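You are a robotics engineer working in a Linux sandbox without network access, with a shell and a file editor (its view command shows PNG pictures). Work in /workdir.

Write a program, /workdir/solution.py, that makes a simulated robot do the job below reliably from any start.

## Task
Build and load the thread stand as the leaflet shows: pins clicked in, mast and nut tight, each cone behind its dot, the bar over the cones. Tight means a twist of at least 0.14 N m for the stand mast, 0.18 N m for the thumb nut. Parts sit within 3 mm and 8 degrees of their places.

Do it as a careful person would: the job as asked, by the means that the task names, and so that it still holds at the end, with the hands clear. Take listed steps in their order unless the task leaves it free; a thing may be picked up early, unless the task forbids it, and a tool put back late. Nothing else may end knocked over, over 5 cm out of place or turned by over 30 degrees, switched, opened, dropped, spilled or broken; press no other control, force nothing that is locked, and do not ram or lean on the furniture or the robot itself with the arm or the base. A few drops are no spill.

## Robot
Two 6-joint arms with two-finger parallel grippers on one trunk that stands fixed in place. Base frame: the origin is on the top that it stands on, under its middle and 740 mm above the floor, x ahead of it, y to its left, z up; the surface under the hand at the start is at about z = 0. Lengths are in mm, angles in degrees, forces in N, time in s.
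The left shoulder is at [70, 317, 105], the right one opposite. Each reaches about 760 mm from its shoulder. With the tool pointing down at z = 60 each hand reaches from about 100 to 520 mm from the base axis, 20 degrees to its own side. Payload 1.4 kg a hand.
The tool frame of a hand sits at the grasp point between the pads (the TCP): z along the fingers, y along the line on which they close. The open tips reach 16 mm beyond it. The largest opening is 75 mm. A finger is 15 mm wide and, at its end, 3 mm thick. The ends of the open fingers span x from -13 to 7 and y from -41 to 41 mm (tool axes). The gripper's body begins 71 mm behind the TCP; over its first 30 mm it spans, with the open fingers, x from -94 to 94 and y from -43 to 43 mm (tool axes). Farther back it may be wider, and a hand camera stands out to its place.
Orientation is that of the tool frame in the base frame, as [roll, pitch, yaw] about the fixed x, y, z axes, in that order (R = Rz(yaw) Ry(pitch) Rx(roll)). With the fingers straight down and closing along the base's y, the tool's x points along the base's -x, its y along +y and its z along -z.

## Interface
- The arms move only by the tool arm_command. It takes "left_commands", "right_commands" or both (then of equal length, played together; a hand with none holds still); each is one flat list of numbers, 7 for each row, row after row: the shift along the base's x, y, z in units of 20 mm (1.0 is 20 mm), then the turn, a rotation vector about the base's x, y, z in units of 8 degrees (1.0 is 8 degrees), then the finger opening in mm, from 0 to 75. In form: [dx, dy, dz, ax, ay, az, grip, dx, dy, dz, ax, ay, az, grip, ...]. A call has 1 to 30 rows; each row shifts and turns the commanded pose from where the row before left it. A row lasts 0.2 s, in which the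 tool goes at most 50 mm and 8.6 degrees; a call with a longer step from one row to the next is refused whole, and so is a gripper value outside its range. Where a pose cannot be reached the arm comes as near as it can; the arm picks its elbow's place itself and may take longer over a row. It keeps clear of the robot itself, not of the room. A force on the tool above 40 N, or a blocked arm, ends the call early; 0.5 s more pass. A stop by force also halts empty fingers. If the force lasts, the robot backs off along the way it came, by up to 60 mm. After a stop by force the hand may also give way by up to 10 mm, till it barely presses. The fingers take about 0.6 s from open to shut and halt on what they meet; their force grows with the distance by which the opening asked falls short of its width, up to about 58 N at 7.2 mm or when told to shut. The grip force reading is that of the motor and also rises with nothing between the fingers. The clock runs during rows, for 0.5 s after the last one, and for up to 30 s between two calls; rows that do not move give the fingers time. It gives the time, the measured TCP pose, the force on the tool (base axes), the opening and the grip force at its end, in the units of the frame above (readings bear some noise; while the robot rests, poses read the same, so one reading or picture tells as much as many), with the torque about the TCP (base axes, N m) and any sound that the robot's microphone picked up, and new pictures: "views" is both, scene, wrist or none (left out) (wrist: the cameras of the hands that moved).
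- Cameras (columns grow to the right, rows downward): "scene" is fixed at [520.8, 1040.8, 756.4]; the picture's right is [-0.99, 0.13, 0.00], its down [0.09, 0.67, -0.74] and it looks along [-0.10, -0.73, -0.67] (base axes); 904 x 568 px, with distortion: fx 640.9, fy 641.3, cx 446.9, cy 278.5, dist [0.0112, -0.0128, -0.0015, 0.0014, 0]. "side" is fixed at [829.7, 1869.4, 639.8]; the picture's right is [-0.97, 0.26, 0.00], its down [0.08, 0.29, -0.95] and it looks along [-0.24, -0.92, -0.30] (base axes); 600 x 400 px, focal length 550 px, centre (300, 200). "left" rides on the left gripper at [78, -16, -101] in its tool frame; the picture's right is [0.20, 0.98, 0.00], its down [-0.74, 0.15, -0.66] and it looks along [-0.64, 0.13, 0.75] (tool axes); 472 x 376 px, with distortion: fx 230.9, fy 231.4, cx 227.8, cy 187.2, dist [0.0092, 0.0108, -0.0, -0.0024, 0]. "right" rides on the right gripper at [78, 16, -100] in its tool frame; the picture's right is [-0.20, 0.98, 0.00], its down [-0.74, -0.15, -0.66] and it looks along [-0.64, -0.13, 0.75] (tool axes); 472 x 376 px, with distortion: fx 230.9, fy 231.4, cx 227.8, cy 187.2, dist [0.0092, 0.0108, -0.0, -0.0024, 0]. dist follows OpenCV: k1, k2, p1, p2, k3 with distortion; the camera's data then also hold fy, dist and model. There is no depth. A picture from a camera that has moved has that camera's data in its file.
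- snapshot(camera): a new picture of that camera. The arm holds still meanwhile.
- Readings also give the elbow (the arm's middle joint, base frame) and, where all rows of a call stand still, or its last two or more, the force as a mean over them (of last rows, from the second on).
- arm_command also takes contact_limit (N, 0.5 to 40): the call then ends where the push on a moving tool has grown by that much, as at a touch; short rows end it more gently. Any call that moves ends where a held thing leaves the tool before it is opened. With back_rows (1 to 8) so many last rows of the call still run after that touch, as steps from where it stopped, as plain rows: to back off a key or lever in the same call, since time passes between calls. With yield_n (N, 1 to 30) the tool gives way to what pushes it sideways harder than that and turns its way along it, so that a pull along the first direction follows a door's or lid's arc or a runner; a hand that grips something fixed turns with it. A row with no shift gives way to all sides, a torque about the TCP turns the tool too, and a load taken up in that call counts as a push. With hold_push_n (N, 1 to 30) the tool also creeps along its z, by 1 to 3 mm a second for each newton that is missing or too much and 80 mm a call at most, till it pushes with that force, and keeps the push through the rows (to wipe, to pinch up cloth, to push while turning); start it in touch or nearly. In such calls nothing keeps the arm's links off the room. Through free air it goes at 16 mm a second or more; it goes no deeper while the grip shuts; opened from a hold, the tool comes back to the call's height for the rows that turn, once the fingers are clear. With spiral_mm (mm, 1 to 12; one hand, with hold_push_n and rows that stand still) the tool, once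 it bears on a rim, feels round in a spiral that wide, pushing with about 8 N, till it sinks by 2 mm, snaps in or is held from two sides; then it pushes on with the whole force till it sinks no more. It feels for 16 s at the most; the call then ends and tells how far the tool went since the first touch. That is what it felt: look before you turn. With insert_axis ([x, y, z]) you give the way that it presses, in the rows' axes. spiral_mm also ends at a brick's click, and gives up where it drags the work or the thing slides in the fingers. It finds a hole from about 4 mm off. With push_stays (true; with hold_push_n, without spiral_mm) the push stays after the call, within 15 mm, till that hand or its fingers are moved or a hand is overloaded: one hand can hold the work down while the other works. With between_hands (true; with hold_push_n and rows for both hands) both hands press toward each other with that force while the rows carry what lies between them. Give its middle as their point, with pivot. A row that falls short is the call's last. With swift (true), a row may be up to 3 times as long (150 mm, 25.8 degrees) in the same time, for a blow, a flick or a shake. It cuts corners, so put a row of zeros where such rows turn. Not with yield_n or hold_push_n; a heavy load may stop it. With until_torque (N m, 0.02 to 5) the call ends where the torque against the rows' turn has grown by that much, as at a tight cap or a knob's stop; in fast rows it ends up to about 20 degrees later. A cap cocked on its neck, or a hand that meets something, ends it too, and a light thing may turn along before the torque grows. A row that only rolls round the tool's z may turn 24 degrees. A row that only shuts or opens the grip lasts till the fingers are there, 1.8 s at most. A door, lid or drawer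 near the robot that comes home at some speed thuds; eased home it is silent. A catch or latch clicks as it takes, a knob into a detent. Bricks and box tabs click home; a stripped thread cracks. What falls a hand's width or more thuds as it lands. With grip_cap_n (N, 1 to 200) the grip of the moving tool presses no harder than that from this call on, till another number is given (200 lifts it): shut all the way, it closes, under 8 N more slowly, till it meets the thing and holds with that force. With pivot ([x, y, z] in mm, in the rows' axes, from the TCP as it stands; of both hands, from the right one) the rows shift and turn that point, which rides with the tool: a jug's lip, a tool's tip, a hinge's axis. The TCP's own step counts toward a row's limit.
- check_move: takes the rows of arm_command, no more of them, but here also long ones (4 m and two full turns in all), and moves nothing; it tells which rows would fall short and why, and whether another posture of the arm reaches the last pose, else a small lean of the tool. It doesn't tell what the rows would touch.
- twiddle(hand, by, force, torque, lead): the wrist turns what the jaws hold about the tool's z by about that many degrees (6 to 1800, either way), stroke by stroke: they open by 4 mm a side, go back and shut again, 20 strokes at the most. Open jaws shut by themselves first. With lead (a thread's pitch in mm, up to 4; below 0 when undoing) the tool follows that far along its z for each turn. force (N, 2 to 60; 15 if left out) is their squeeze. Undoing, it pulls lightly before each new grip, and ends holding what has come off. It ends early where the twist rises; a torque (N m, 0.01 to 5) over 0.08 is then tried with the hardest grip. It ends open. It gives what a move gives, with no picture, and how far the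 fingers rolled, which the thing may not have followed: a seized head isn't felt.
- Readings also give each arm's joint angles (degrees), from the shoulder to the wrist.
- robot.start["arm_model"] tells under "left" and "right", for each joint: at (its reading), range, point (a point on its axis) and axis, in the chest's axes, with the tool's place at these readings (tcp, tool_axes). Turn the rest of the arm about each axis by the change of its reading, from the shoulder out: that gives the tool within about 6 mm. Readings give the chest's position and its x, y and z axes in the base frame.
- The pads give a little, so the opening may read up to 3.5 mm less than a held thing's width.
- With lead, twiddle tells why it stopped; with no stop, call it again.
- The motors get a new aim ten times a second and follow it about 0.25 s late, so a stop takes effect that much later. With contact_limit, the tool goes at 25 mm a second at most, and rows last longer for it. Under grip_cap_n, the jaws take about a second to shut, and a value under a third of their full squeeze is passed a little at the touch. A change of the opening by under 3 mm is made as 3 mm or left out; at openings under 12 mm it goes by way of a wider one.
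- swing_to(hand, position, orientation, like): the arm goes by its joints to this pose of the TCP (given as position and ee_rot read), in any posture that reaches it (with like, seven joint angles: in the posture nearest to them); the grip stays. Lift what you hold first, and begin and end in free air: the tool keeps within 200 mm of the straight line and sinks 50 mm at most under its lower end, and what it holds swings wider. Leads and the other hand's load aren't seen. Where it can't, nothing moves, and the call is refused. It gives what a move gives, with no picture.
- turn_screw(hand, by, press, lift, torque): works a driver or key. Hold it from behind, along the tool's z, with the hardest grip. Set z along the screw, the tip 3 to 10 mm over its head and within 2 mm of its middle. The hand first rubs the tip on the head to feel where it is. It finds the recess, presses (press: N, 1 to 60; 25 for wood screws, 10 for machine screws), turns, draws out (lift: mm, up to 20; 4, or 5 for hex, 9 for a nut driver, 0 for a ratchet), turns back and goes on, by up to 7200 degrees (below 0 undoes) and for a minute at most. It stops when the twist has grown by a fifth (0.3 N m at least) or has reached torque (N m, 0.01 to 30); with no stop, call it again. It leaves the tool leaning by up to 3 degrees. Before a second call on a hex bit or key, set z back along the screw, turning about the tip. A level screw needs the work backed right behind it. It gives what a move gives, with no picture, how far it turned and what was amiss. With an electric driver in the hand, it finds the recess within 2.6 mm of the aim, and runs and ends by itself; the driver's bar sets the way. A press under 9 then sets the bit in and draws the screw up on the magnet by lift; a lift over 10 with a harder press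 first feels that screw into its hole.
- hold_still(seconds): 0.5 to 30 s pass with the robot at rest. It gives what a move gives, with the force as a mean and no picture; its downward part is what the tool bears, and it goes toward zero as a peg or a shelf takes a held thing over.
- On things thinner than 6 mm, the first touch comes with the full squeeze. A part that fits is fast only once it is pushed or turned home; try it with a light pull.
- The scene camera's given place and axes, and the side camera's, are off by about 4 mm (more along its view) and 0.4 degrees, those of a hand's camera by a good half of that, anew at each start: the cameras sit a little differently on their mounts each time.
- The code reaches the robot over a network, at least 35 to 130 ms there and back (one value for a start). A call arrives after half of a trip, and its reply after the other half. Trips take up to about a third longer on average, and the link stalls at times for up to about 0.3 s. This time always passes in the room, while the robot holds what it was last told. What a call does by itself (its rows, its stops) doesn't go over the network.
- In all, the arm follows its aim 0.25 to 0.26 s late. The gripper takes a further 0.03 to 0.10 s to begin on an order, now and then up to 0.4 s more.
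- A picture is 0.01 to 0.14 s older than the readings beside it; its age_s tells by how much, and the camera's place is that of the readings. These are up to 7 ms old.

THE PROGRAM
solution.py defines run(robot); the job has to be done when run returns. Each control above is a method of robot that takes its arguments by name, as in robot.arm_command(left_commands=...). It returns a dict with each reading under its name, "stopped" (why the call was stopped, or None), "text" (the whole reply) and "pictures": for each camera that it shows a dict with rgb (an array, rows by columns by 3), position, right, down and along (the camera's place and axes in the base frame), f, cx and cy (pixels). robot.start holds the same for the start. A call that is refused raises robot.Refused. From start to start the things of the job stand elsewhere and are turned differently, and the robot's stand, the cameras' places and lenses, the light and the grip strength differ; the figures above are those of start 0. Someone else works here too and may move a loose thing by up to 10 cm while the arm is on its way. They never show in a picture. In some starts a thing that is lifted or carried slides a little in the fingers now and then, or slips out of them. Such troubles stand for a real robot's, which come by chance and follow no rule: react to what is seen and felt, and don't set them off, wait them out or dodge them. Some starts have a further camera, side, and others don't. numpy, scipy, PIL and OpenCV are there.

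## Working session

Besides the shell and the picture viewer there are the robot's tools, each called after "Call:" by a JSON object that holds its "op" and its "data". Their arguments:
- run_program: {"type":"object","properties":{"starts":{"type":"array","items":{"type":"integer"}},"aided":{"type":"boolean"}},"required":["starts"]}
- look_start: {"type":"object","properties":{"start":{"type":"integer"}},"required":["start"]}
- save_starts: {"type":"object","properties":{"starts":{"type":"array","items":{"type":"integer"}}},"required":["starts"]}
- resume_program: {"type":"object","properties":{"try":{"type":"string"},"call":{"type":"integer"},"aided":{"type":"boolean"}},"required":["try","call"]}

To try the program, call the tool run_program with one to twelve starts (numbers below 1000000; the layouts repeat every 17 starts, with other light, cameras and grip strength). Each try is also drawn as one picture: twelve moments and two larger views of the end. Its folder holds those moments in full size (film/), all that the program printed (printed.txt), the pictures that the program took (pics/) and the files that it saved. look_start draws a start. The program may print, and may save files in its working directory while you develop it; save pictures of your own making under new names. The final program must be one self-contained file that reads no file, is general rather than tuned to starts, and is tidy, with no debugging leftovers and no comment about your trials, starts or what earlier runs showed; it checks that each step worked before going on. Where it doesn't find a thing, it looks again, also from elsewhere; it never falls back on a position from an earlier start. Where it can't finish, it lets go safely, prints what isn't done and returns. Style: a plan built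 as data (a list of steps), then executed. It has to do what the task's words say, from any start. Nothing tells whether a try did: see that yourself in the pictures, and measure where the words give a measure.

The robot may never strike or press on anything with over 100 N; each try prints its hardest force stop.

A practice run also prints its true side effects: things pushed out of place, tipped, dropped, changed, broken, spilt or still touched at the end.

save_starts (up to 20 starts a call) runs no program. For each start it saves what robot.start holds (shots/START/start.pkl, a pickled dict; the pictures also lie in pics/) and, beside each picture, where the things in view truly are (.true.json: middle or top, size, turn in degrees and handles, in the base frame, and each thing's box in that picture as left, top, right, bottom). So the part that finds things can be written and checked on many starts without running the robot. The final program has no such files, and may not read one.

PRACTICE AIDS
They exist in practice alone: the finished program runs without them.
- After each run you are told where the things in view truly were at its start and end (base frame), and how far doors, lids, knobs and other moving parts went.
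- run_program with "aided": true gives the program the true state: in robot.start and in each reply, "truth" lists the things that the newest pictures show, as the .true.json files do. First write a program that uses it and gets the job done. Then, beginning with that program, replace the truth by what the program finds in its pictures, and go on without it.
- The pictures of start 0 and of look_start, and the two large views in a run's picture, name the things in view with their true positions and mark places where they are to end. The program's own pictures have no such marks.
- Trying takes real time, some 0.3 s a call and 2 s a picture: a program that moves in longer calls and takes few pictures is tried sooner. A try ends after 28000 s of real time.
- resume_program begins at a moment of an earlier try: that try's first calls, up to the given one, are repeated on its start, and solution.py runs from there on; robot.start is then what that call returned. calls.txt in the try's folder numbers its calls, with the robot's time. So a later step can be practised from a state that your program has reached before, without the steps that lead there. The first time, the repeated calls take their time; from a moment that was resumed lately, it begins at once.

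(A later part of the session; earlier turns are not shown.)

View /workdir/tmp/leaf.png

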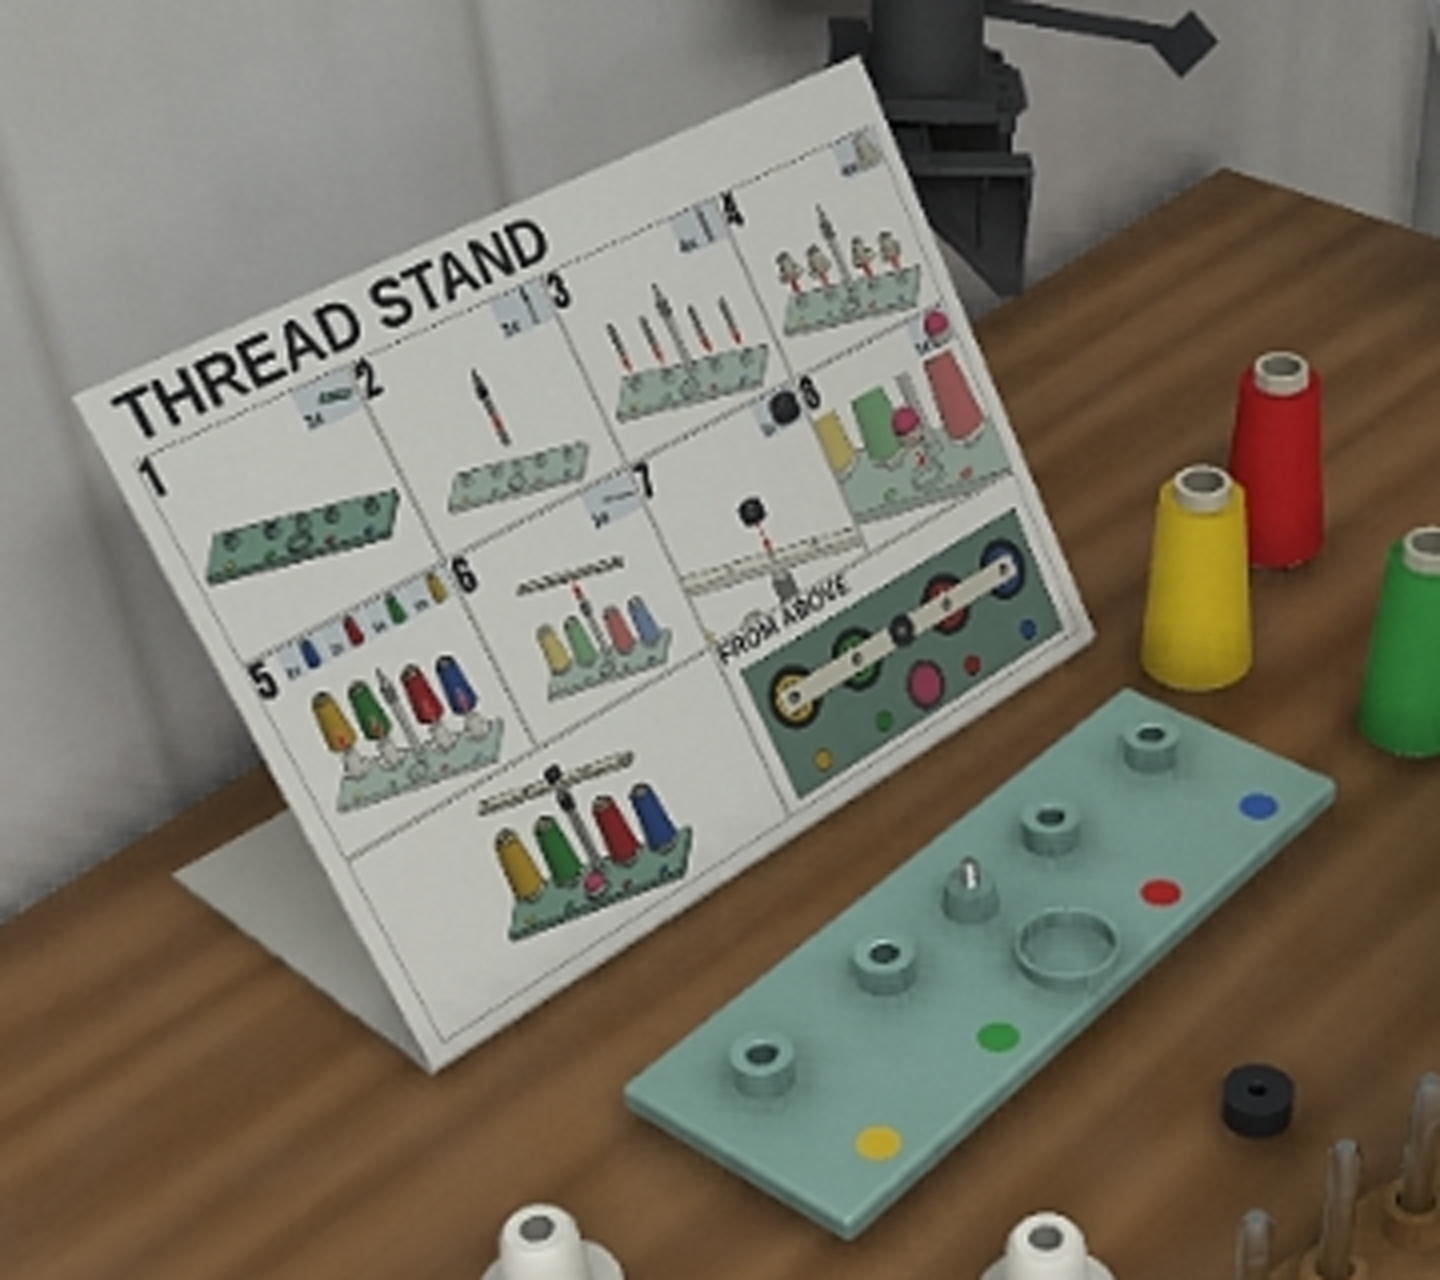

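View /workdir/tmp/grid0.png

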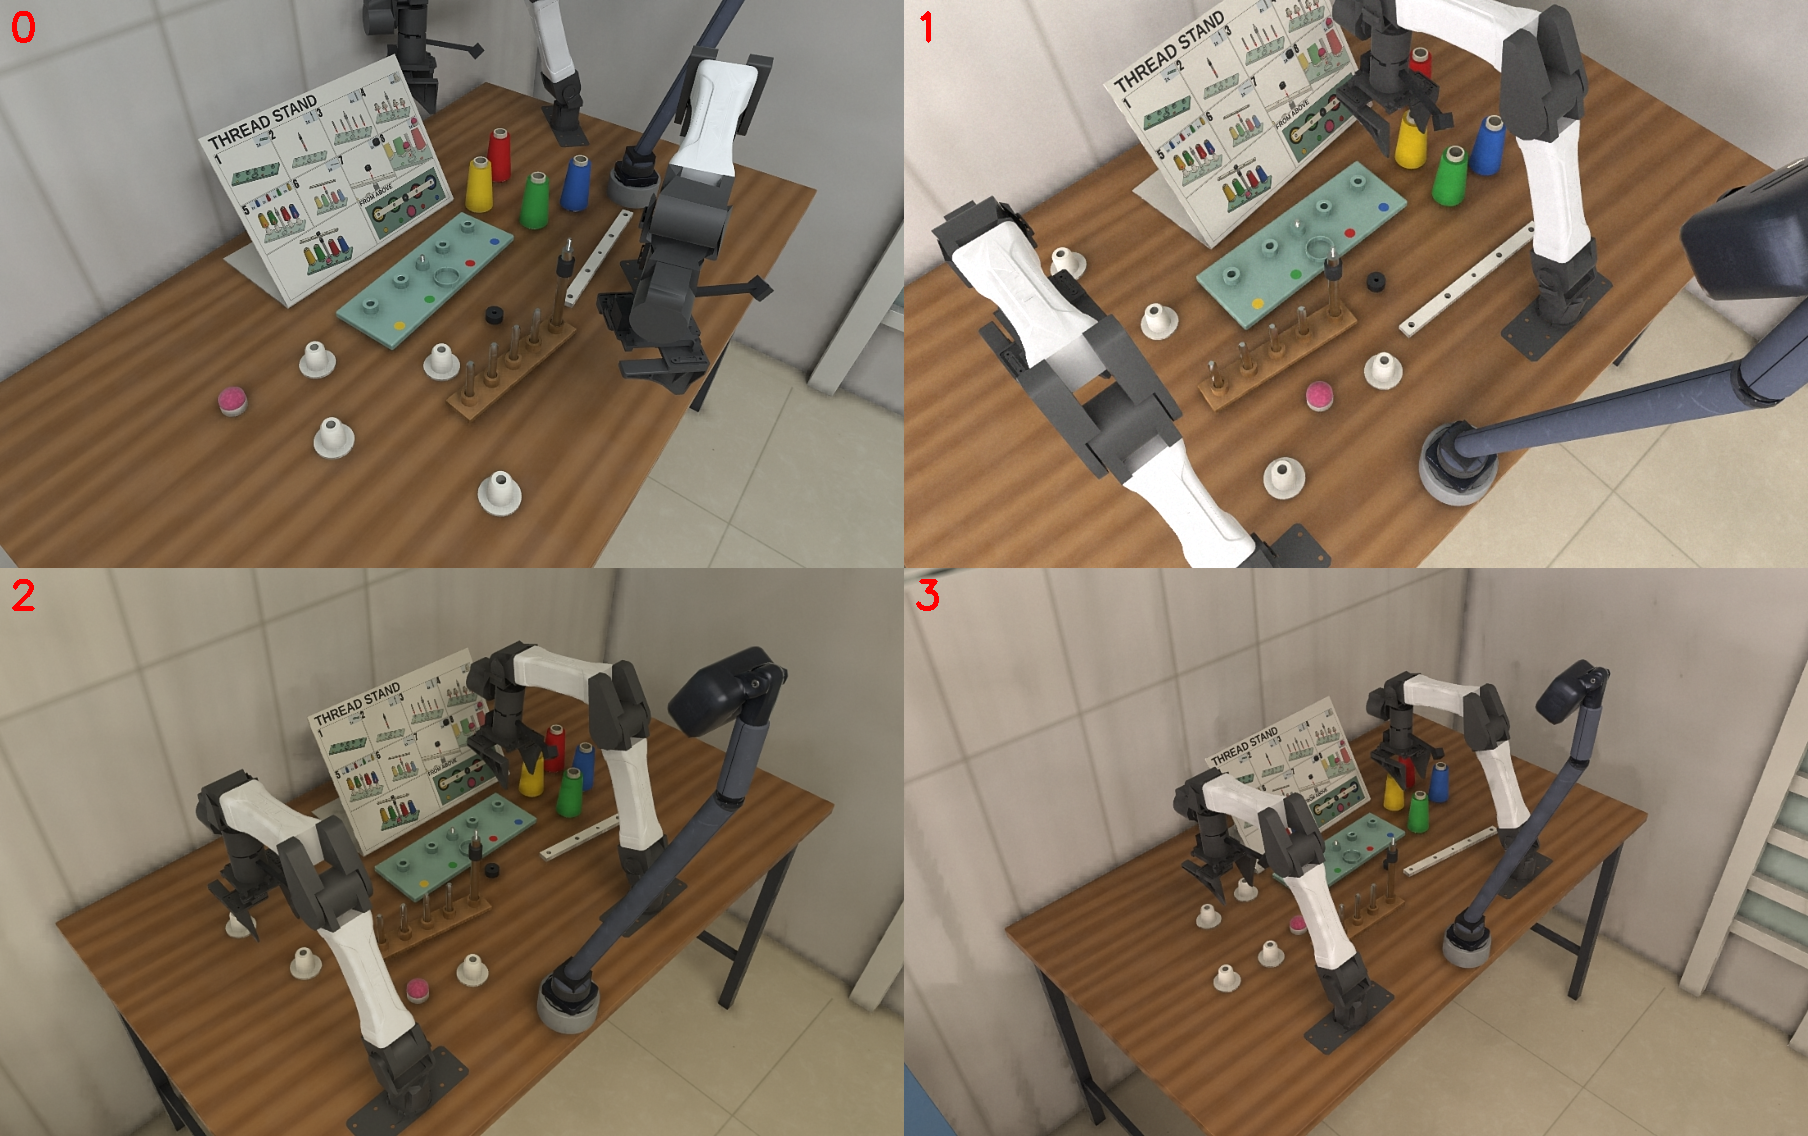

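View /workdir/tmp/grid1.png

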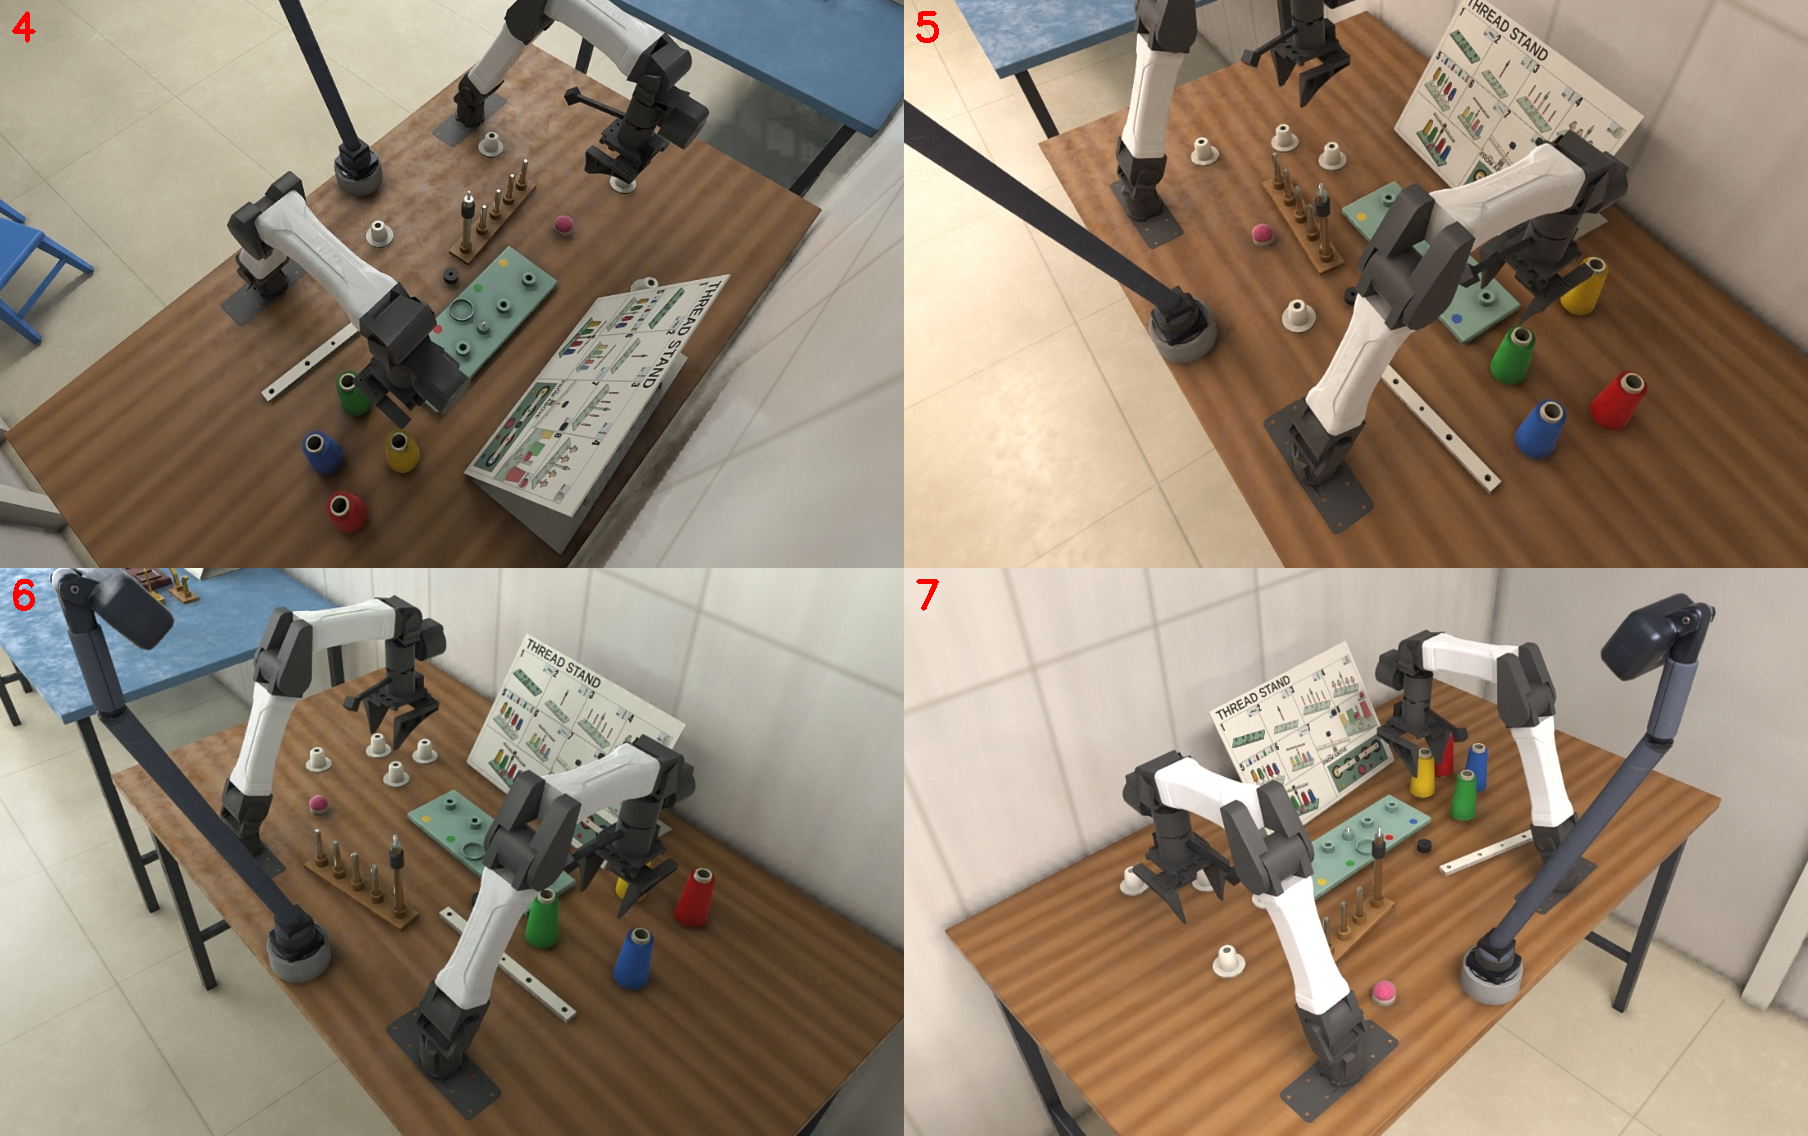

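View /workdir/tmp/grid2.png

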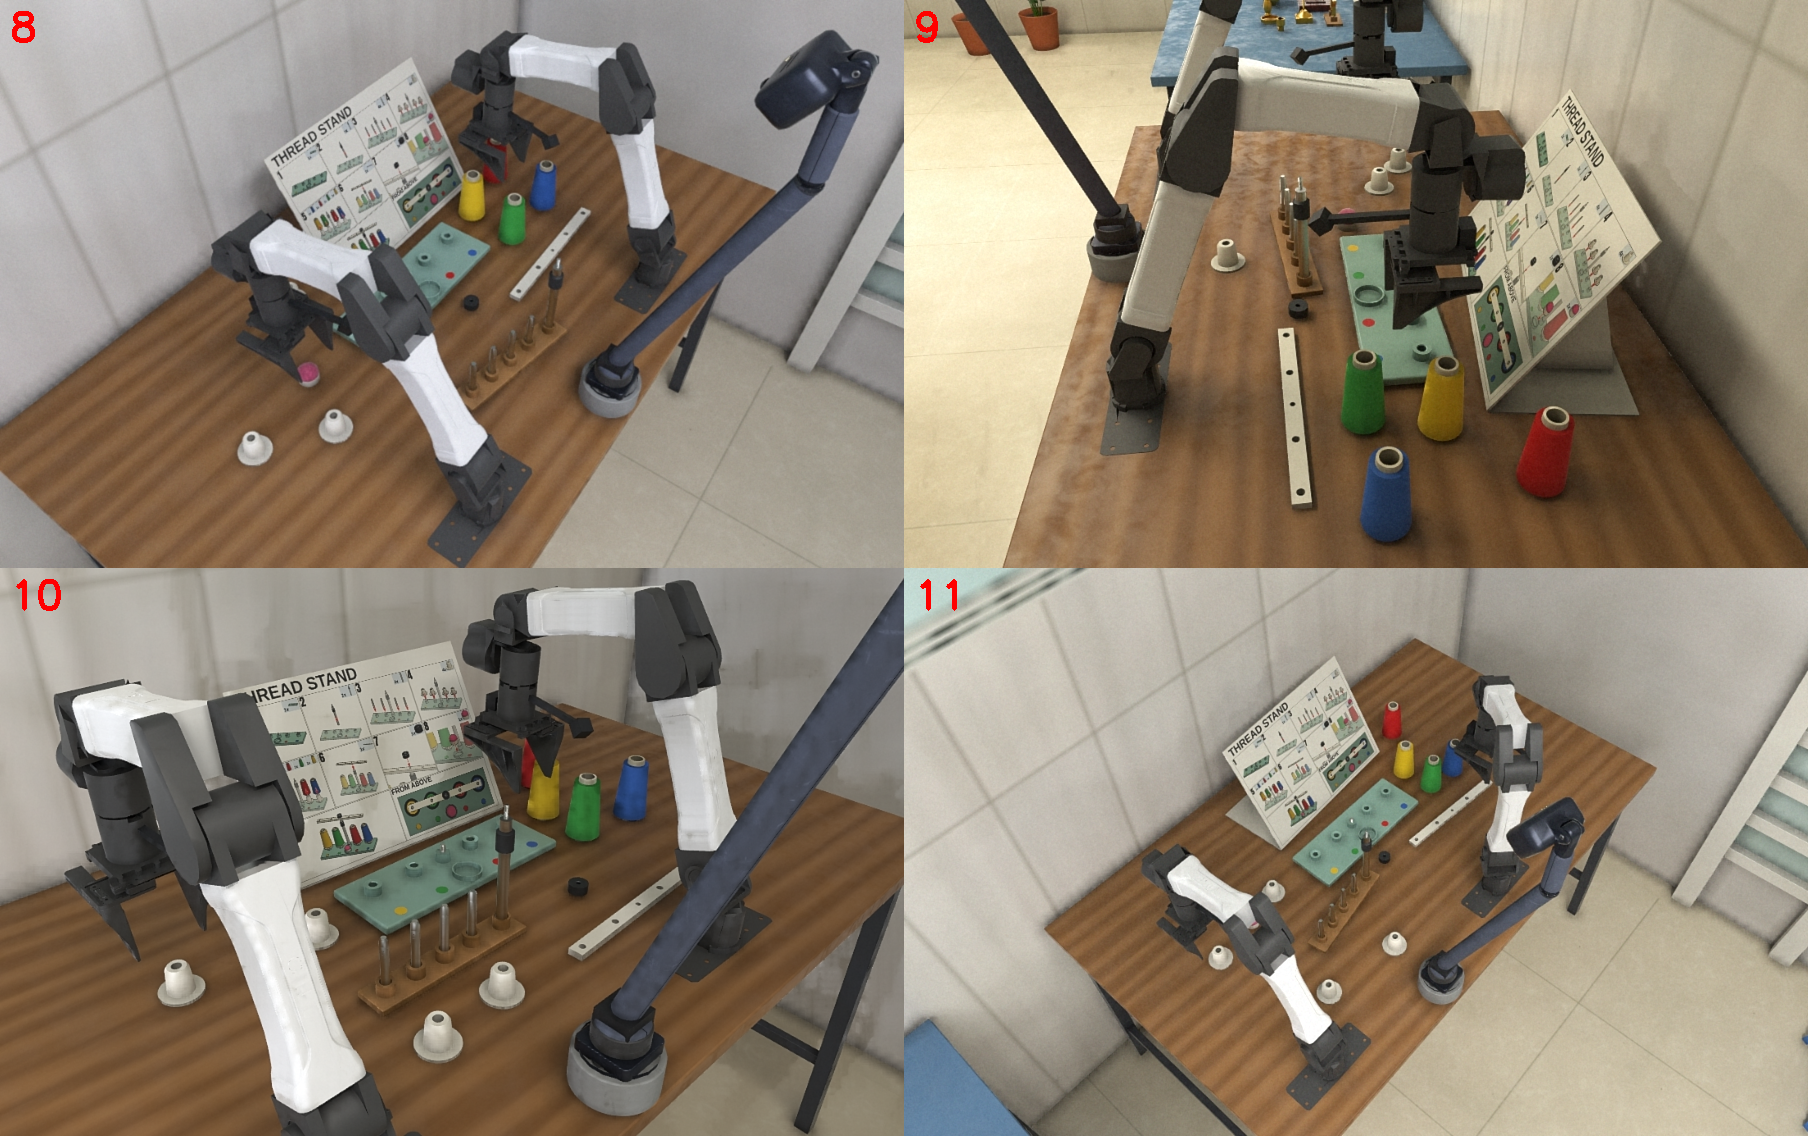

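View /workdir/tmp/grid3.png

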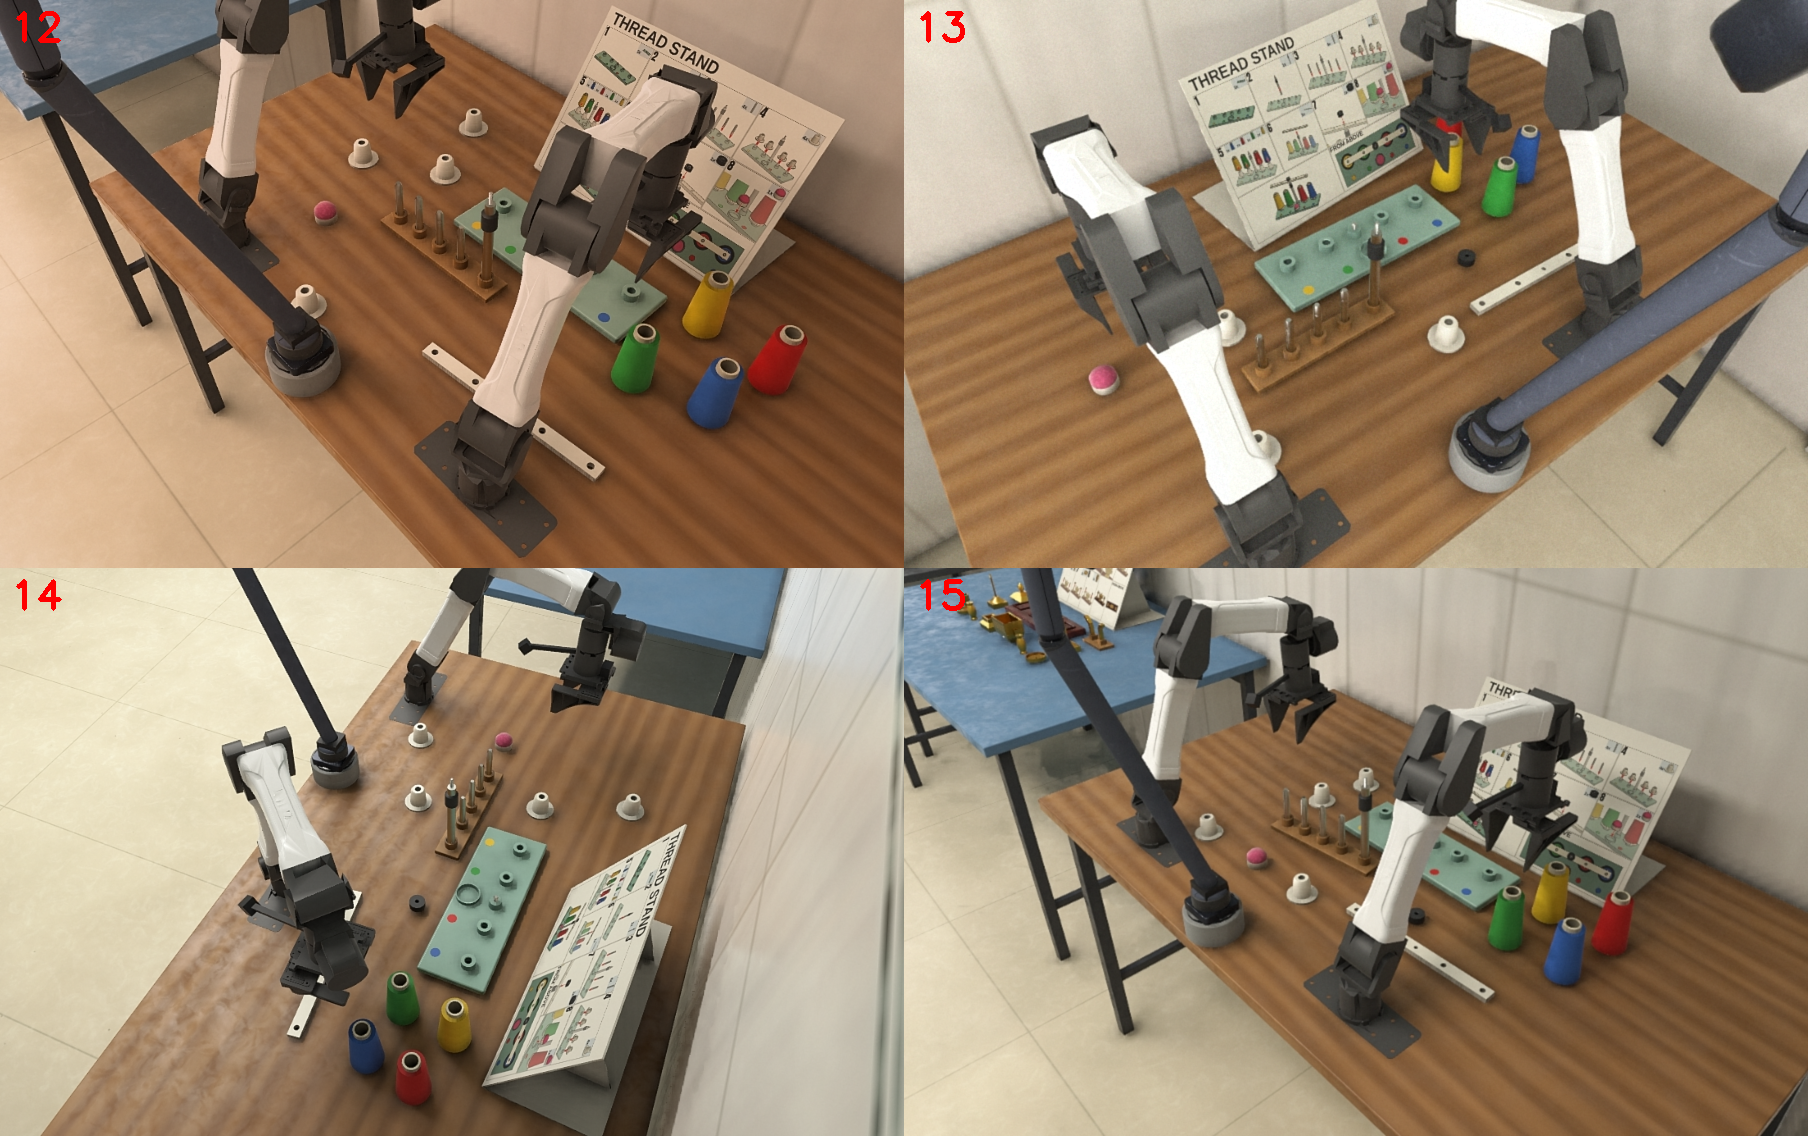

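```bash
cd /workdir; python3 -c "
import json,glob
for i in range(17):
    th={}
    for f in glob.glob(f'shots/{i}/pics/*.true.json'):
        for t in json.load(open(f))['things']:
            th[(t['name'],tuple(t['centre']))]=t
    print('---',i)
    d={}
    for k in sorted(th):
        t=th[k]; d.setdefault(t['name'],[]).append('(%d,%d)'%tuple(t['centre'][:2])+(' y%d'%t['yaw'] if t['name'] in('guide bar','stand mast') else '')+(str(t['size']) if i<1 else ''))
    print('; '.join(n.split()[-1]+' '+' '.join(v) for n,v in d.items()))
    sz={t['name']:(t['size'],t['foot_top_z']) for t in th.values()}
    if i==0: sz0=sz
    for n in sz:
        if sz0.get(n)!=sz[n]: print('  diff',n,sz[n])
"
```

```text
--- 0
holder (398,628)[56.0, 53.0, 40.0] (445,404)[56.0, 53.0, 40.0] (609,518)[56.0, 53.0, 40.0] (634,375)[56.0, 53.0, 40.0]; bar (126,183) y-129[300.0, 22.0, 10.0]; cone (128,20)[56.0, 56.0, 108.0] (222,66)[56.0, 56.0, 108.0] (260,-102)[56.0, 56.0, 108.0] (318,-1)[56.0, 56.0, 108.0]; cushion (752,439)[38.0, 38.0, 33.0]; pin (299,392)[12.0, 12.0, 82.0] (338,421)[12.0, 12.0, 82.0] (376,450)[12.0, 12.0, 82.0] (414,479)[12.0, 12.0, 82.0]; mast (255,358) y-143[25.0, 25.0, 185.0]; nut (347,316)[30.0, 30.0, 18.0]
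--- 1
holder (149,177) (169,-30) (459,161) (642,208); bar (187,-247) y-92; cone (328,-342) (329,-438) (429,-355) (526,-469); cushion (201,67); pin (289,18) (295,66) (301,113) (308,161); mast (281,-37) y-98; nut (282,-126)
--- 2
holder (163,63) (376,267) (472,124) (538,300); bar (253,-398) y-99; cone (338,-405) (379,-496) (443,-399) (470,-503); cushion (194,163); pin (287,2) (295,49) (304,96) (313,143); mast (276,-53) y-101; nut (315,-142)
--- 3
holder (290,301) (305,410) (477,321) (486,204); bar (231,-255) y-100; cone (357,-273) (403,-417) (466,-304) (515,-409); cushion (310,201); pin (221,54) (224,102) (227,150) (230,197); mast (218,-2) y-93; nut (305,-99)
--- 4
holder (141,-79) (158,258) (437,373) (619,176); bar (250,-306) y-95; cone (359,-351) (393,-452) (486,-487) (486,-364); cushion (411,188); pin (280,212) (284,164) (288,116) (292,69); mast (297,13) y-85; nut (316,-55)
--- 5
holder (169,-78) (218,361) (371,302) (422,201); bar (233,-324) y-85; cone (339,-455) (388,-347) (460,-487) (569,-320); cushion (206,103); pin (279,53) (285,101) (290,149) (295,196); mast (273,-3) y-96; nut (265,-98)
--- 6
holder (318,442) (419,292) (451,402) (518,318); bar (257,-223) y-88; cone (344,-224) (396,-378) (546,-251) (581,-357); cushion (236,309); pin (149,165) (157,118) (166,71) (175,23); mast (185,-32) y-80; nut (315,-97)
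--- 7
holder (347,289) (429,132) (550,182) (642,287); bar (197,-308) y-105; cone (328,-344) (375,-447) (447,-348) (468,-442); cushion (106,153); pin (236,199) (242,152) (248,104) (255,57); mast (262,1) y-82; nut (310,-193)
--- 8
holder (274,147) (334,328) (413,436) (591,161); bar (252,-241) y92; cone (345,-233) (347,-360) (452,-244) (480,-376); cushion (440,278); pin (163,-2) (171,46) (179,93) (187,140); mast (153,-57) y-100; nut (304,-27)
--- 9
holder (170,-14) (453,207) (503,288) (547,112); bar (259,-350) y-89; cone (346,-378) (352,-527) (440,-399) (537,-492); cushion (378,78); pin (268,106) (274,58) (279,10) (285,-37); mast (291,-93) y-84; nut (277,-159)
--- 10
holder (164,106) (176,-10) (421,93) (443,279); bar (169,-280) y-87; cone (346,-503) (358,-389) (449,-395) (539,-473); cushion (429,171); pin (265,-44) (265,4) (265,52) (265,100); mast (265,-100) y-90; nut (254,-250)
--- 11
holder (139,-9) (171,178) (415,279) (450,74); bar (276,-410) y-95; cone (365,-528) (373,-445) (459,-437) (577,-529); cushion (430,164); pin (272,93) (280,45) (289,-2) (297,-49); mast (307,-104) y-80; nut (311,-179)
--- 12
holder (69,91) (356,317) (437,181) (572,247); bar (163,-243) y-85; cone (327,-326) (359,-431) (467,-457) (481,-337); cushion (209,233); pin (294,137) (296,89) (297,41) (298,-7); base (420,-100); mast (299,-63) y-89
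  diff stand base ([350.0, 125.0, 42.0], [0.0, 42.0])
--- 13
holder (181,242) (183,-89) (389,177) (513,166); bar (193,-311) y-92; cone (354,-360) (397,-460) (461,-330) (557,-418); cushion (406,367); pin (287,123) (287,171) (288,27) (288,75); mast (289,-29) y-90; nut (286,-222)
--- 14
holder (125,165) (197,-9) (437,69) (609,137); bar (205,-416) y-83; cone (349,-549) (368,-452) (438,-565) (464,-462); cushion (303,217); pin (308,-40) (309,8) (309,56) (310,104); mast (307,-96) y-91; nut (303,-249)
--- 15
holder (150,243) (166,-31) (394,182) (507,165); bar (211,-270) y-87; cone (340,-352) (345,-461) (447,-361) (457,-474); cushion (161,96); pin (280,154) (286,106) (293,59) (299,11); mast (307,-44) y-82; nut (267,-218)
--- 16
holder (182,-38) (298,340) (429,157) (514,216); bar (226,-300) y-69; cone (346,-339) (357,-463) (487,-329) (497,-437); cushion (629,287); pin (263,216) (265,168) (266,120) (268,72); mast (270,16) y-88; nut (322,-45)
```

Call:
{"op": "save_starts", "data": {"starts": [17,18,19,20,21,22,23,24,25,26,27,28,29,30,31,32,33,34,51,68]}}

```text
shots/17: start.pkl, pics/000_scene.true.json, pics/000_right.true.json, pics/000_left.true.json, pics/000_side.true.json
shots/18: start.pkl, pics/000_scene.true.json, pics/000_right.true.json, pics/000_left.true.json, pics/000_side.true.json
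shots/19: start.pkl, pics/000_scene.true.json, pics/000_right.true.json, pics/000_left.true.json, pics/000_side.true.json
shots/20: start.pkl, pics/000_scene.true.json, pics/000_right.true.json, pics/000_left.true.json, pics/000_side.true.json
shots/21: start.pkl, pics/000_scene.true.json, pics/000_right.true.json, pics/000_left.true.json, pics/000_side.true.json
shots/22: start.pkl, pics/000_scene.true.json, pics/000_right.true.json, pics/000_left.true.json, pics/000_side.true.json
shots/23: start.pkl, pics/000_scene.true.json, pics/000_right.true.json, pics/000_left.true.json, pics/000_side.true.json
shots/24: start.pkl, pics/000_scene.true.json, pics/000_right.true.json, pics/000_left.true.json, pics/000_side.true.json
shots/25: start.pkl, pics/000_scene.true.json, pics/000_right.true.json, pics/000_left.true.json, pics/000_side.true.json
shots/26: start.pkl, pics/000_scene.true.json, pics/000_right.true.json, pics/000_left.true.json, pics/000_side.true.json
shots/27: start.pkl, pics/000_scene.true.json, pics/000_right.true.json, pics/000_left.true.json, pics/000_side.true.json
shots/28: start.pkl, pics/000_scene.true.json, pics/000_right.true.json, pics/000_left.true.json, pics/000_side.true.json
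shots/29: start.pkl, pics/000_scene.true.json, pics/000_right.true.json, pics/000_left.true.json, pics/000_side.true.json
shots/30: start.pkl, pics/000_scene.true.json, pics/000_right.true.json, pics/000_left.true.json, pics/000_side.true.json
shots/31: start.pkl, pics/000_scene.true.json, pics/000_right.true.json, pics/000_left.true.json, pics/000_side.true.json
shots/32: start.pkl, pics/000_scene.true.json, pics/000_right.true.json, pics/000_left.true.json, pics/000_side.true.json
shots/33: start.pkl, pics/000_scene.true.json, pics/000_right.true.json, pics/000_left.true.json, pics/000_side.true.json
shots/34: start.pkl, pics/000_scene.true.json, pics/000_right.true.json, pics/000_left.true.json, pics/000_side.true.json
shots/51: start.pkl, pics/000_scene.true.json, pics/000_right.true.json, pics/000_left.true.json, pics/000_side.true.json
shots/68: start.pkl, pics/000_scene.true.json, pics/000_right.true.json, pics/000_left.true.json, pics/000_side.true.json
```

```bash
cd /workdir; cat > tmp/lst.py <<'E'
import json,glob,pickle,sys
for i in map(int,sys.argv[1:]):
    th={}
    for f in glob.glob(f'shots/{i}/pics/*.true.json'):
        for t in json.load(open(f))['things']:
            th[(t['name'],tuple(t['centre']))]=t
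    s=pickle.load(open(f'shots/{i}/start.pkl','rb'))
    d={}
    for k in sorted(th):
        t=th[k]; d.setdefault(t['name'],[]).append('(%d,%d)'%tuple(t['centre'][:2])+(' y%d'%t['yaw'] if t['name'] in('guide bar','stand mast','stand base') else ''))
    print(i,i%17,len(s['pictures']),'; '.join(n.split()[-1]+' '+' '.join(v) for n,v in d.items() if n.split()[-1] in ('mast','bar','cushion','base','nut')), s['pictures']['scene']['position'],s['pictures']['scene']['rgb'].shape,s['pictures']['left']['f'],s['pictures']['left']['rgb'].shape)
E
python3 tmp/lst.py 17 18 19 20 21 22 23 24 25 26 27 28 29 30 31 32 33 34 51 68
```

```text
17 0 4 bar (126,183) y-129; cushion (752,439); mast (255,358) y-143; nut (347,316) [615.4 894.2 883.4] (568, 904, 3) 230.9 (376, 472, 3)
18 1 4 bar (187,-247) y-92; cushion (201,67); mast (281,-37) y-98; nut (282,-126) [-188.4 -956.4 1594. ] (568, 904, 3) 230.9 (376, 472, 3)
19 2 4 bar (253,-398) y-99; cushion (194,163); mast (276,-53) y-101; nut (315,-142) [-350.6  816.1 1002.1] (568, 904, 3) 230.9 (376, 472, 3)
20 3 4 bar (231,-255) y-100; cushion (310,201); mast (218,-2) y-93; nut (305,-99) [ -89.1 -427.3  949.2] (568, 904, 3) 230.9 (376, 472, 3)
21 4 4 bar (250,-306) y-95; cushion (411,188); mast (297,13) y-85; nut (316,-55) [-260.8 -728.  1192.5] (568, 904, 3) 230.9 (376, 472, 3)
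22 5 4 bar (233,-324) y-85; cushion (206,103); mast (273,-3) y-96; nut (265,-98) [-361.3  716.  1006.5] (568, 904, 3) 230.9 (376, 472, 3)
23 6 4 bar (257,-223) y-88; cushion (236,309); mast (185,-32) y-80; nut (315,-97) [-399.7 -696.6 1044.5] (568, 904, 3) 230.9 (376, 472, 3)
24 7 4 bar (197,-308) y-105; cushion (106,153); mast (262,1) y-82; nut (310,-193) [-491.2  545.1 1168.9] (568, 904, 3) 230.9 (376, 472, 3)
25 8 4 bar (252,-241) y92; cushion (440,278); mast (153,-57) y-100; nut (304,-27) [-336.3  825.6 1546.2] (568, 904, 3) 230.9 (376, 472, 3)
26 9 4 bar (259,-350) y-89; cushion (378,78); mast (291,-93) y-84; nut (277,-159) [-258.   841.5  956.3] (568, 904, 3) 230.9 (376, 472, 3)
27 10 4 bar (169,-280) y-87; cushion (429,171); mast (265,-100) y-90; nut (254,-250) [-292.2  463.7  735.6] (568, 904, 3) 230.9 (376, 472, 3)
28 11 4 bar (276,-410) y-95; cushion (430,164); mast (307,-104) y-80; nut (311,-179) [-193.   385.8  890.5] (568, 904, 3) 230.9 (376, 472, 3)
29 12 4 bar (163,-243) y-85; cushion (209,233); mast (299,-63) y-89; nut (276,-173) [-407.9 -778.8 1142.5] (568, 904, 3) 230.9 (376, 472, 3)
30 13 4 bar (193,-311) y-92; cushion (406,367); mast (289,-29) y-90; nut (286,-222) [-207.9  386.2  876.8] (568, 904, 3) 230.9 (376, 472, 3)
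31 14 4 bar (205,-416) y-83; cushion (303,217); mast (307,-96) y-91; nut (303,-249) [-105.8  568.6  631.4] (568, 904, 3) 230.9 (376, 472, 3)
32 15 4 bar (211,-270) y-87; cushion (161,96); mast (307,-44) y-82; nut (267,-218) [-294.  -882.6 1042.8] (568, 904, 3) 230.9 (376, 472, 3)
33 16 4 bar (226,-300) y-69; cushion (629,287); mast (270,16) y-88; nut (322,-45) [ -81.8 -613.5  907.1] (568, 904, 3) 230.9 (376, 472, 3)
34 0 4 bar (126,183) y-129; cushion (752,439); mast (255,358) y-143; nut (347,316) [ 707.3 1006.9  720.5] (568, 904, 3) 230.9 (376, 472, 3)
51 0 4 bar (126,183) y-129; cushion (752,439); mast (255,358) y-143; nut (347,316) [ 465.4 1105.  1199.5] (568, 904, 3) 230.9 (376, 472, 3)
68 0 4 bar (126,183) y-129; cushion (752,439); mast (255,358) y-143; nut (347,316) [427.4 848.  957.8] (568, 904, 3) 230.9 (376, 472, 3)
```

```bash
cd /workdir; mkdir -p dev; cat > dev/kin0.py <<'E'
import pickle,numpy as np
from scipy.spatial.transform import Rotation as Ro
np.set_printoptions(precision=2,suppress=True,linewidth=160)
for st in (0,1,5):
  s=pickle.load(open(f'shots/{st}/start.pkl','rb'))
  for side in('left','right'):
    m=s['arm_model'][side]
    at=np.array(m['at']);P=np.array(m['point']);A=np.array(m['axis'])
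    # to zero configuration
    pts=list(P)+[np.array(m['tcp'])]; ax=list(A); T=np.array(m['tool_axes']).T
    for j in range(7):
        if j==2: continue
        R=Ro.from_rotvec(ax[j]/np.linalg.norm(ax[j])*np.radians(-at[j])).as_matrix()
        for k in range(j+1,8): pts[k]=pts[j]+R@(pts[k]-pts[j])
        for k in range(j+1,7): ax[k]=R@ax[k]
        T=R@T
    print(st,side,m['range'])
    if st<2:
      for j in range(7): print('  ',pts[j],ax[j])
    print('  tcp',pts[7],T.ravel())
E
python3 dev/kin0.py
cat > dev/cam.py <<'E'
import numpy as np,cv2
class Cam:
    def __init__(s,p):
        s.C=np.array(p['position'],float); R=np.array([p['right'],p['down'],p['along']],float)
        u,_,vt=np.linalg.svd(R); s.R=u@vt
        s.K=np.array([[p['f'],0,p['cx']],[0,p.get('fy',p['f']),p['cy']],[0,0,1.]]); s.d=np.array(p.get('dist',[0]*5),float)
    def proj(s,X):
        X=np.atleast_2d(np.array(X,float))
        return cv2.projectPoints((X-s.C)@s.R.T,np.zeros(3),np.zeros(3),s.K,s.d)[0].reshape(-1,2)
    def ray(s,uv):
        n=cv2.undistortPoints(np.array(uv,float).reshape(-1,1,2),s.K,s.d).reshape(-1,2)
        return np.c_[n,np.ones(len(n))]@s.R
    def onz(s,uv,z):
        r=s.ray(uv); return s.C+r*((z-s.C[2])/r[:,2])[:,None]
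E
cat > dev/ortho.py <<'E'
import pickle,numpy as np,cv2,sys
sys.path.insert(0,'dev')
from cam import Cam
ims=[]
for i in [17,18,19,20,21,22,23,24,25,26,27,28,29,30,31,32,33]:
    s=pickle.load(open(f'shots/{i}/start.pkl','rb'));p=s['pictures']['scene'];c=Cam(p)
    xs=np.arange(800,0,-2.);ys=np.arange(700,-700,-2.)
    X,Y=np.meshgrid(xs,ys,indexing='ij')
    uv=c.proj(np.c_[X.ravel(),Y.ravel(),np.full(X.size,12.)]).reshape(X.shape+(2,)).astype('f4')
    o=cv2.remap(p['rgb'],uv[...,0],uv[...,1],cv2.INTER_LINEAR)
    hsv=cv2.cvtColor(o,cv2.COLOR_RGB2HSV)
    m=((hsv[...,0]>45)&(hsv[...,0]<95)&(hsv[...,1]>30)&(hsv[...,1]<120)&(hsv[...,2]>60)).astype('u1')
    m=cv2.morphologyEx(m,cv2.MORPH_OPEN,np.ones((5,5)))
    n,l,stt,ce=cv2.connectedComponentsWithStats(m);k=1+np.argmax(stt[1:,4])
    r=cv2.minAreaRect(np.c_[X[l==k],Y[l==k]].astype('f4'))
    print(i%17,np.round(r[0]),np.round(r[1]),round(r[2]), 'dL %.0f dR %.0f'%(np.hypot(r[0][0]-60,r[0][1]-300),np.hypot(r[0][0]-60,r[0][1]+300)))
E
python3 dev/ortho.py
```

```text
0 left [[-148.0, 173.0], [-88.0, 118.0], [0.0, 0.0], [2.0, 175.0], [-88.0, 88.0], [2.0, 178.0], [-118.0, 118.0]]
   [ 60.  300.  -40.9] [ 0.  0. -1.]
   [ 80.01 299.99   0.  ] [0. 1. 0.]
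   [ 80.01 299.99   0.  ] [0. 0. 0.]
   [ 79.98 299.95 264.03] [ 0.  1. -0.]
   [ 20.02 299.99 509.02] [0. 1. 0.]
   [-19.49 300.   583.03] [-1.  0.  0.]
   [ 19.99 264.7  583.  ] [-0.  1.  0.]
  tcp [ 64.01 133.69 583.03] [ 1.  0.  0.  0. -0. -1. -0.  1. -0.]
0 right [[-148.0, 173.0], [-88.0, 118.0], [0.0, 0.0], [2.0, 175.0], [-88.0, 88.0], [2.0, 178.0], [-118.0, 118.0]]
   [  60.  -300.   -40.9] [0. 0. 1.]
   [  80.02 -299.98   -0.  ] [0. 1. 0.]
   [  80.02 -299.98   -0.  ] [0. 0. 0.]
   [  80.02 -299.94  264.  ] [0. 1. 0.]
   [  20.02 -299.96  508.96] [ 0.  1. -0.]
   [ -19.45 -299.97  582.92] [ 1. -0.  0.]
   [  20.03 -264.62  582.96] [0. 1. 0.]
  tcp [  64.02 -133.67  582.91] [ 1.  0.  0. -0.  0.  1.  0. -1.  0.]
1 left [[-148.0, 173.0], [-88.0, 118.0], [0.0, 0.0], [2.0, 175.0], [-88.0, 88.0], [2.0, 178.0], [-118.0, 118.0]]
   [ 60.  300.  -40.9] [ 0.  0. -1.]
   [ 80.   299.97  -0.  ] [-0.  1.  0.]
   [ 80.   299.97  -0.  ] [0. 0. 0.]
   [ 79.94 299.99 264.06] [-0.  1.  0.]
   [ 19.93 299.97 509.05] [-0.  1.  0.]
   [-19.59 299.99 583.08] [-1. -0.  0.]
   [ 19.87 264.72 583.04] [-0.  1.  0.]
  tcp [ 63.95 133.7  583.01] [ 1. -0.  0.  0. -0. -1.  0.  1. -0.]
1 right [[-148.0, 173.0], [-88.0, 118.0], [0.0, 0.0], [2.0, 175.0], [-88.0, 88.0], [2.0, 178.0], [-118.0, 118.0]]
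   [  60.  -300.   -40.9] [0. 0. 1.]
   [  80. -300.   -0.] [0. 1. 0.]
   [  80. -300.   -0.] [0. 0. 0.]
   [  79.92 -299.94  264.05] [ 0.  1. -0.]
   [  19.97 -299.98  509.13] [0. 1. 0.]
   [ -19.51 -299.97  583.11] [ 1. -0. -0.]
   [  19.94 -264.63  583.19] [-0.  1. -0.]
  tcp [  64.03 -133.69  583.19] [ 1. -0. -0.  0. -0.  1. -0. -1. -0.]
5 left [[-148.0, 173.0], [-88.0, 118.0], [0.0, 0.0], [2.0, 175.0], [-88.0, 88.0], [2.0, 178.0], [-118.0, 118.0]]
  tcp [ 63.86 133.71 583.12] [ 1.  0. -0. -0. -0. -1. -0.  1. -0.]
5 right [[-148.0, 173.0], [-88.0, 118.0], [0.0, 0.0], [2.0, 175.0], [-88.0, 88.0], [2.0, 178.0], [-118.0, 118.0]]
  tcp [  63.95 -133.78  582.87] [ 1.  0. -0. -0.  0.  1.  0. -1.  0.]
0 [440. 202.] [348. 125.] 45 dL 392 dR 630
1 [420.  24.] [120. 124.] 90 dL 454 dR 484
2 [ 431. -157.] [132. 363.] 0 dL 589 dR 398
3 [429.  -9.] [270. 126.] 90 dL 481 dR 470
4 [427.   9.] [127. 126.] 2 dL 468 dR 479
5 [424. -93.] [338. 124.] 90 dL 536 dR 419
6 [415.  37.] [278. 122.] 90 dL 442 dR 489
7 [409. -91.] [343. 124.] 90 dL 524 dR 407
8 [409. -28.] [248. 118.] 90 dL 479 dR 442
9 [ 423. -169.] [122. 285.] 1 dL 593 dR 386
10 [ 414. -140.] [348. 128.] 90 dL 565 dR 388
11 [ 407. -197.] [350. 126.] 90 dL 606 dR 362
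12 [ 391. -233.] [94. 90.] 90 dL 627 dR 338
13 [416. -88.] [124. 344.] 0 dL 527 dR 414
14 [ 419. -186.] [332. 126.] 90 dL 604 dR 377
15 [ 425. -191.] [174. 126.] 90 dL 612 dR 381
16 [ 414. -238.] [113.  83.] 2 dL 644 dR 359
```

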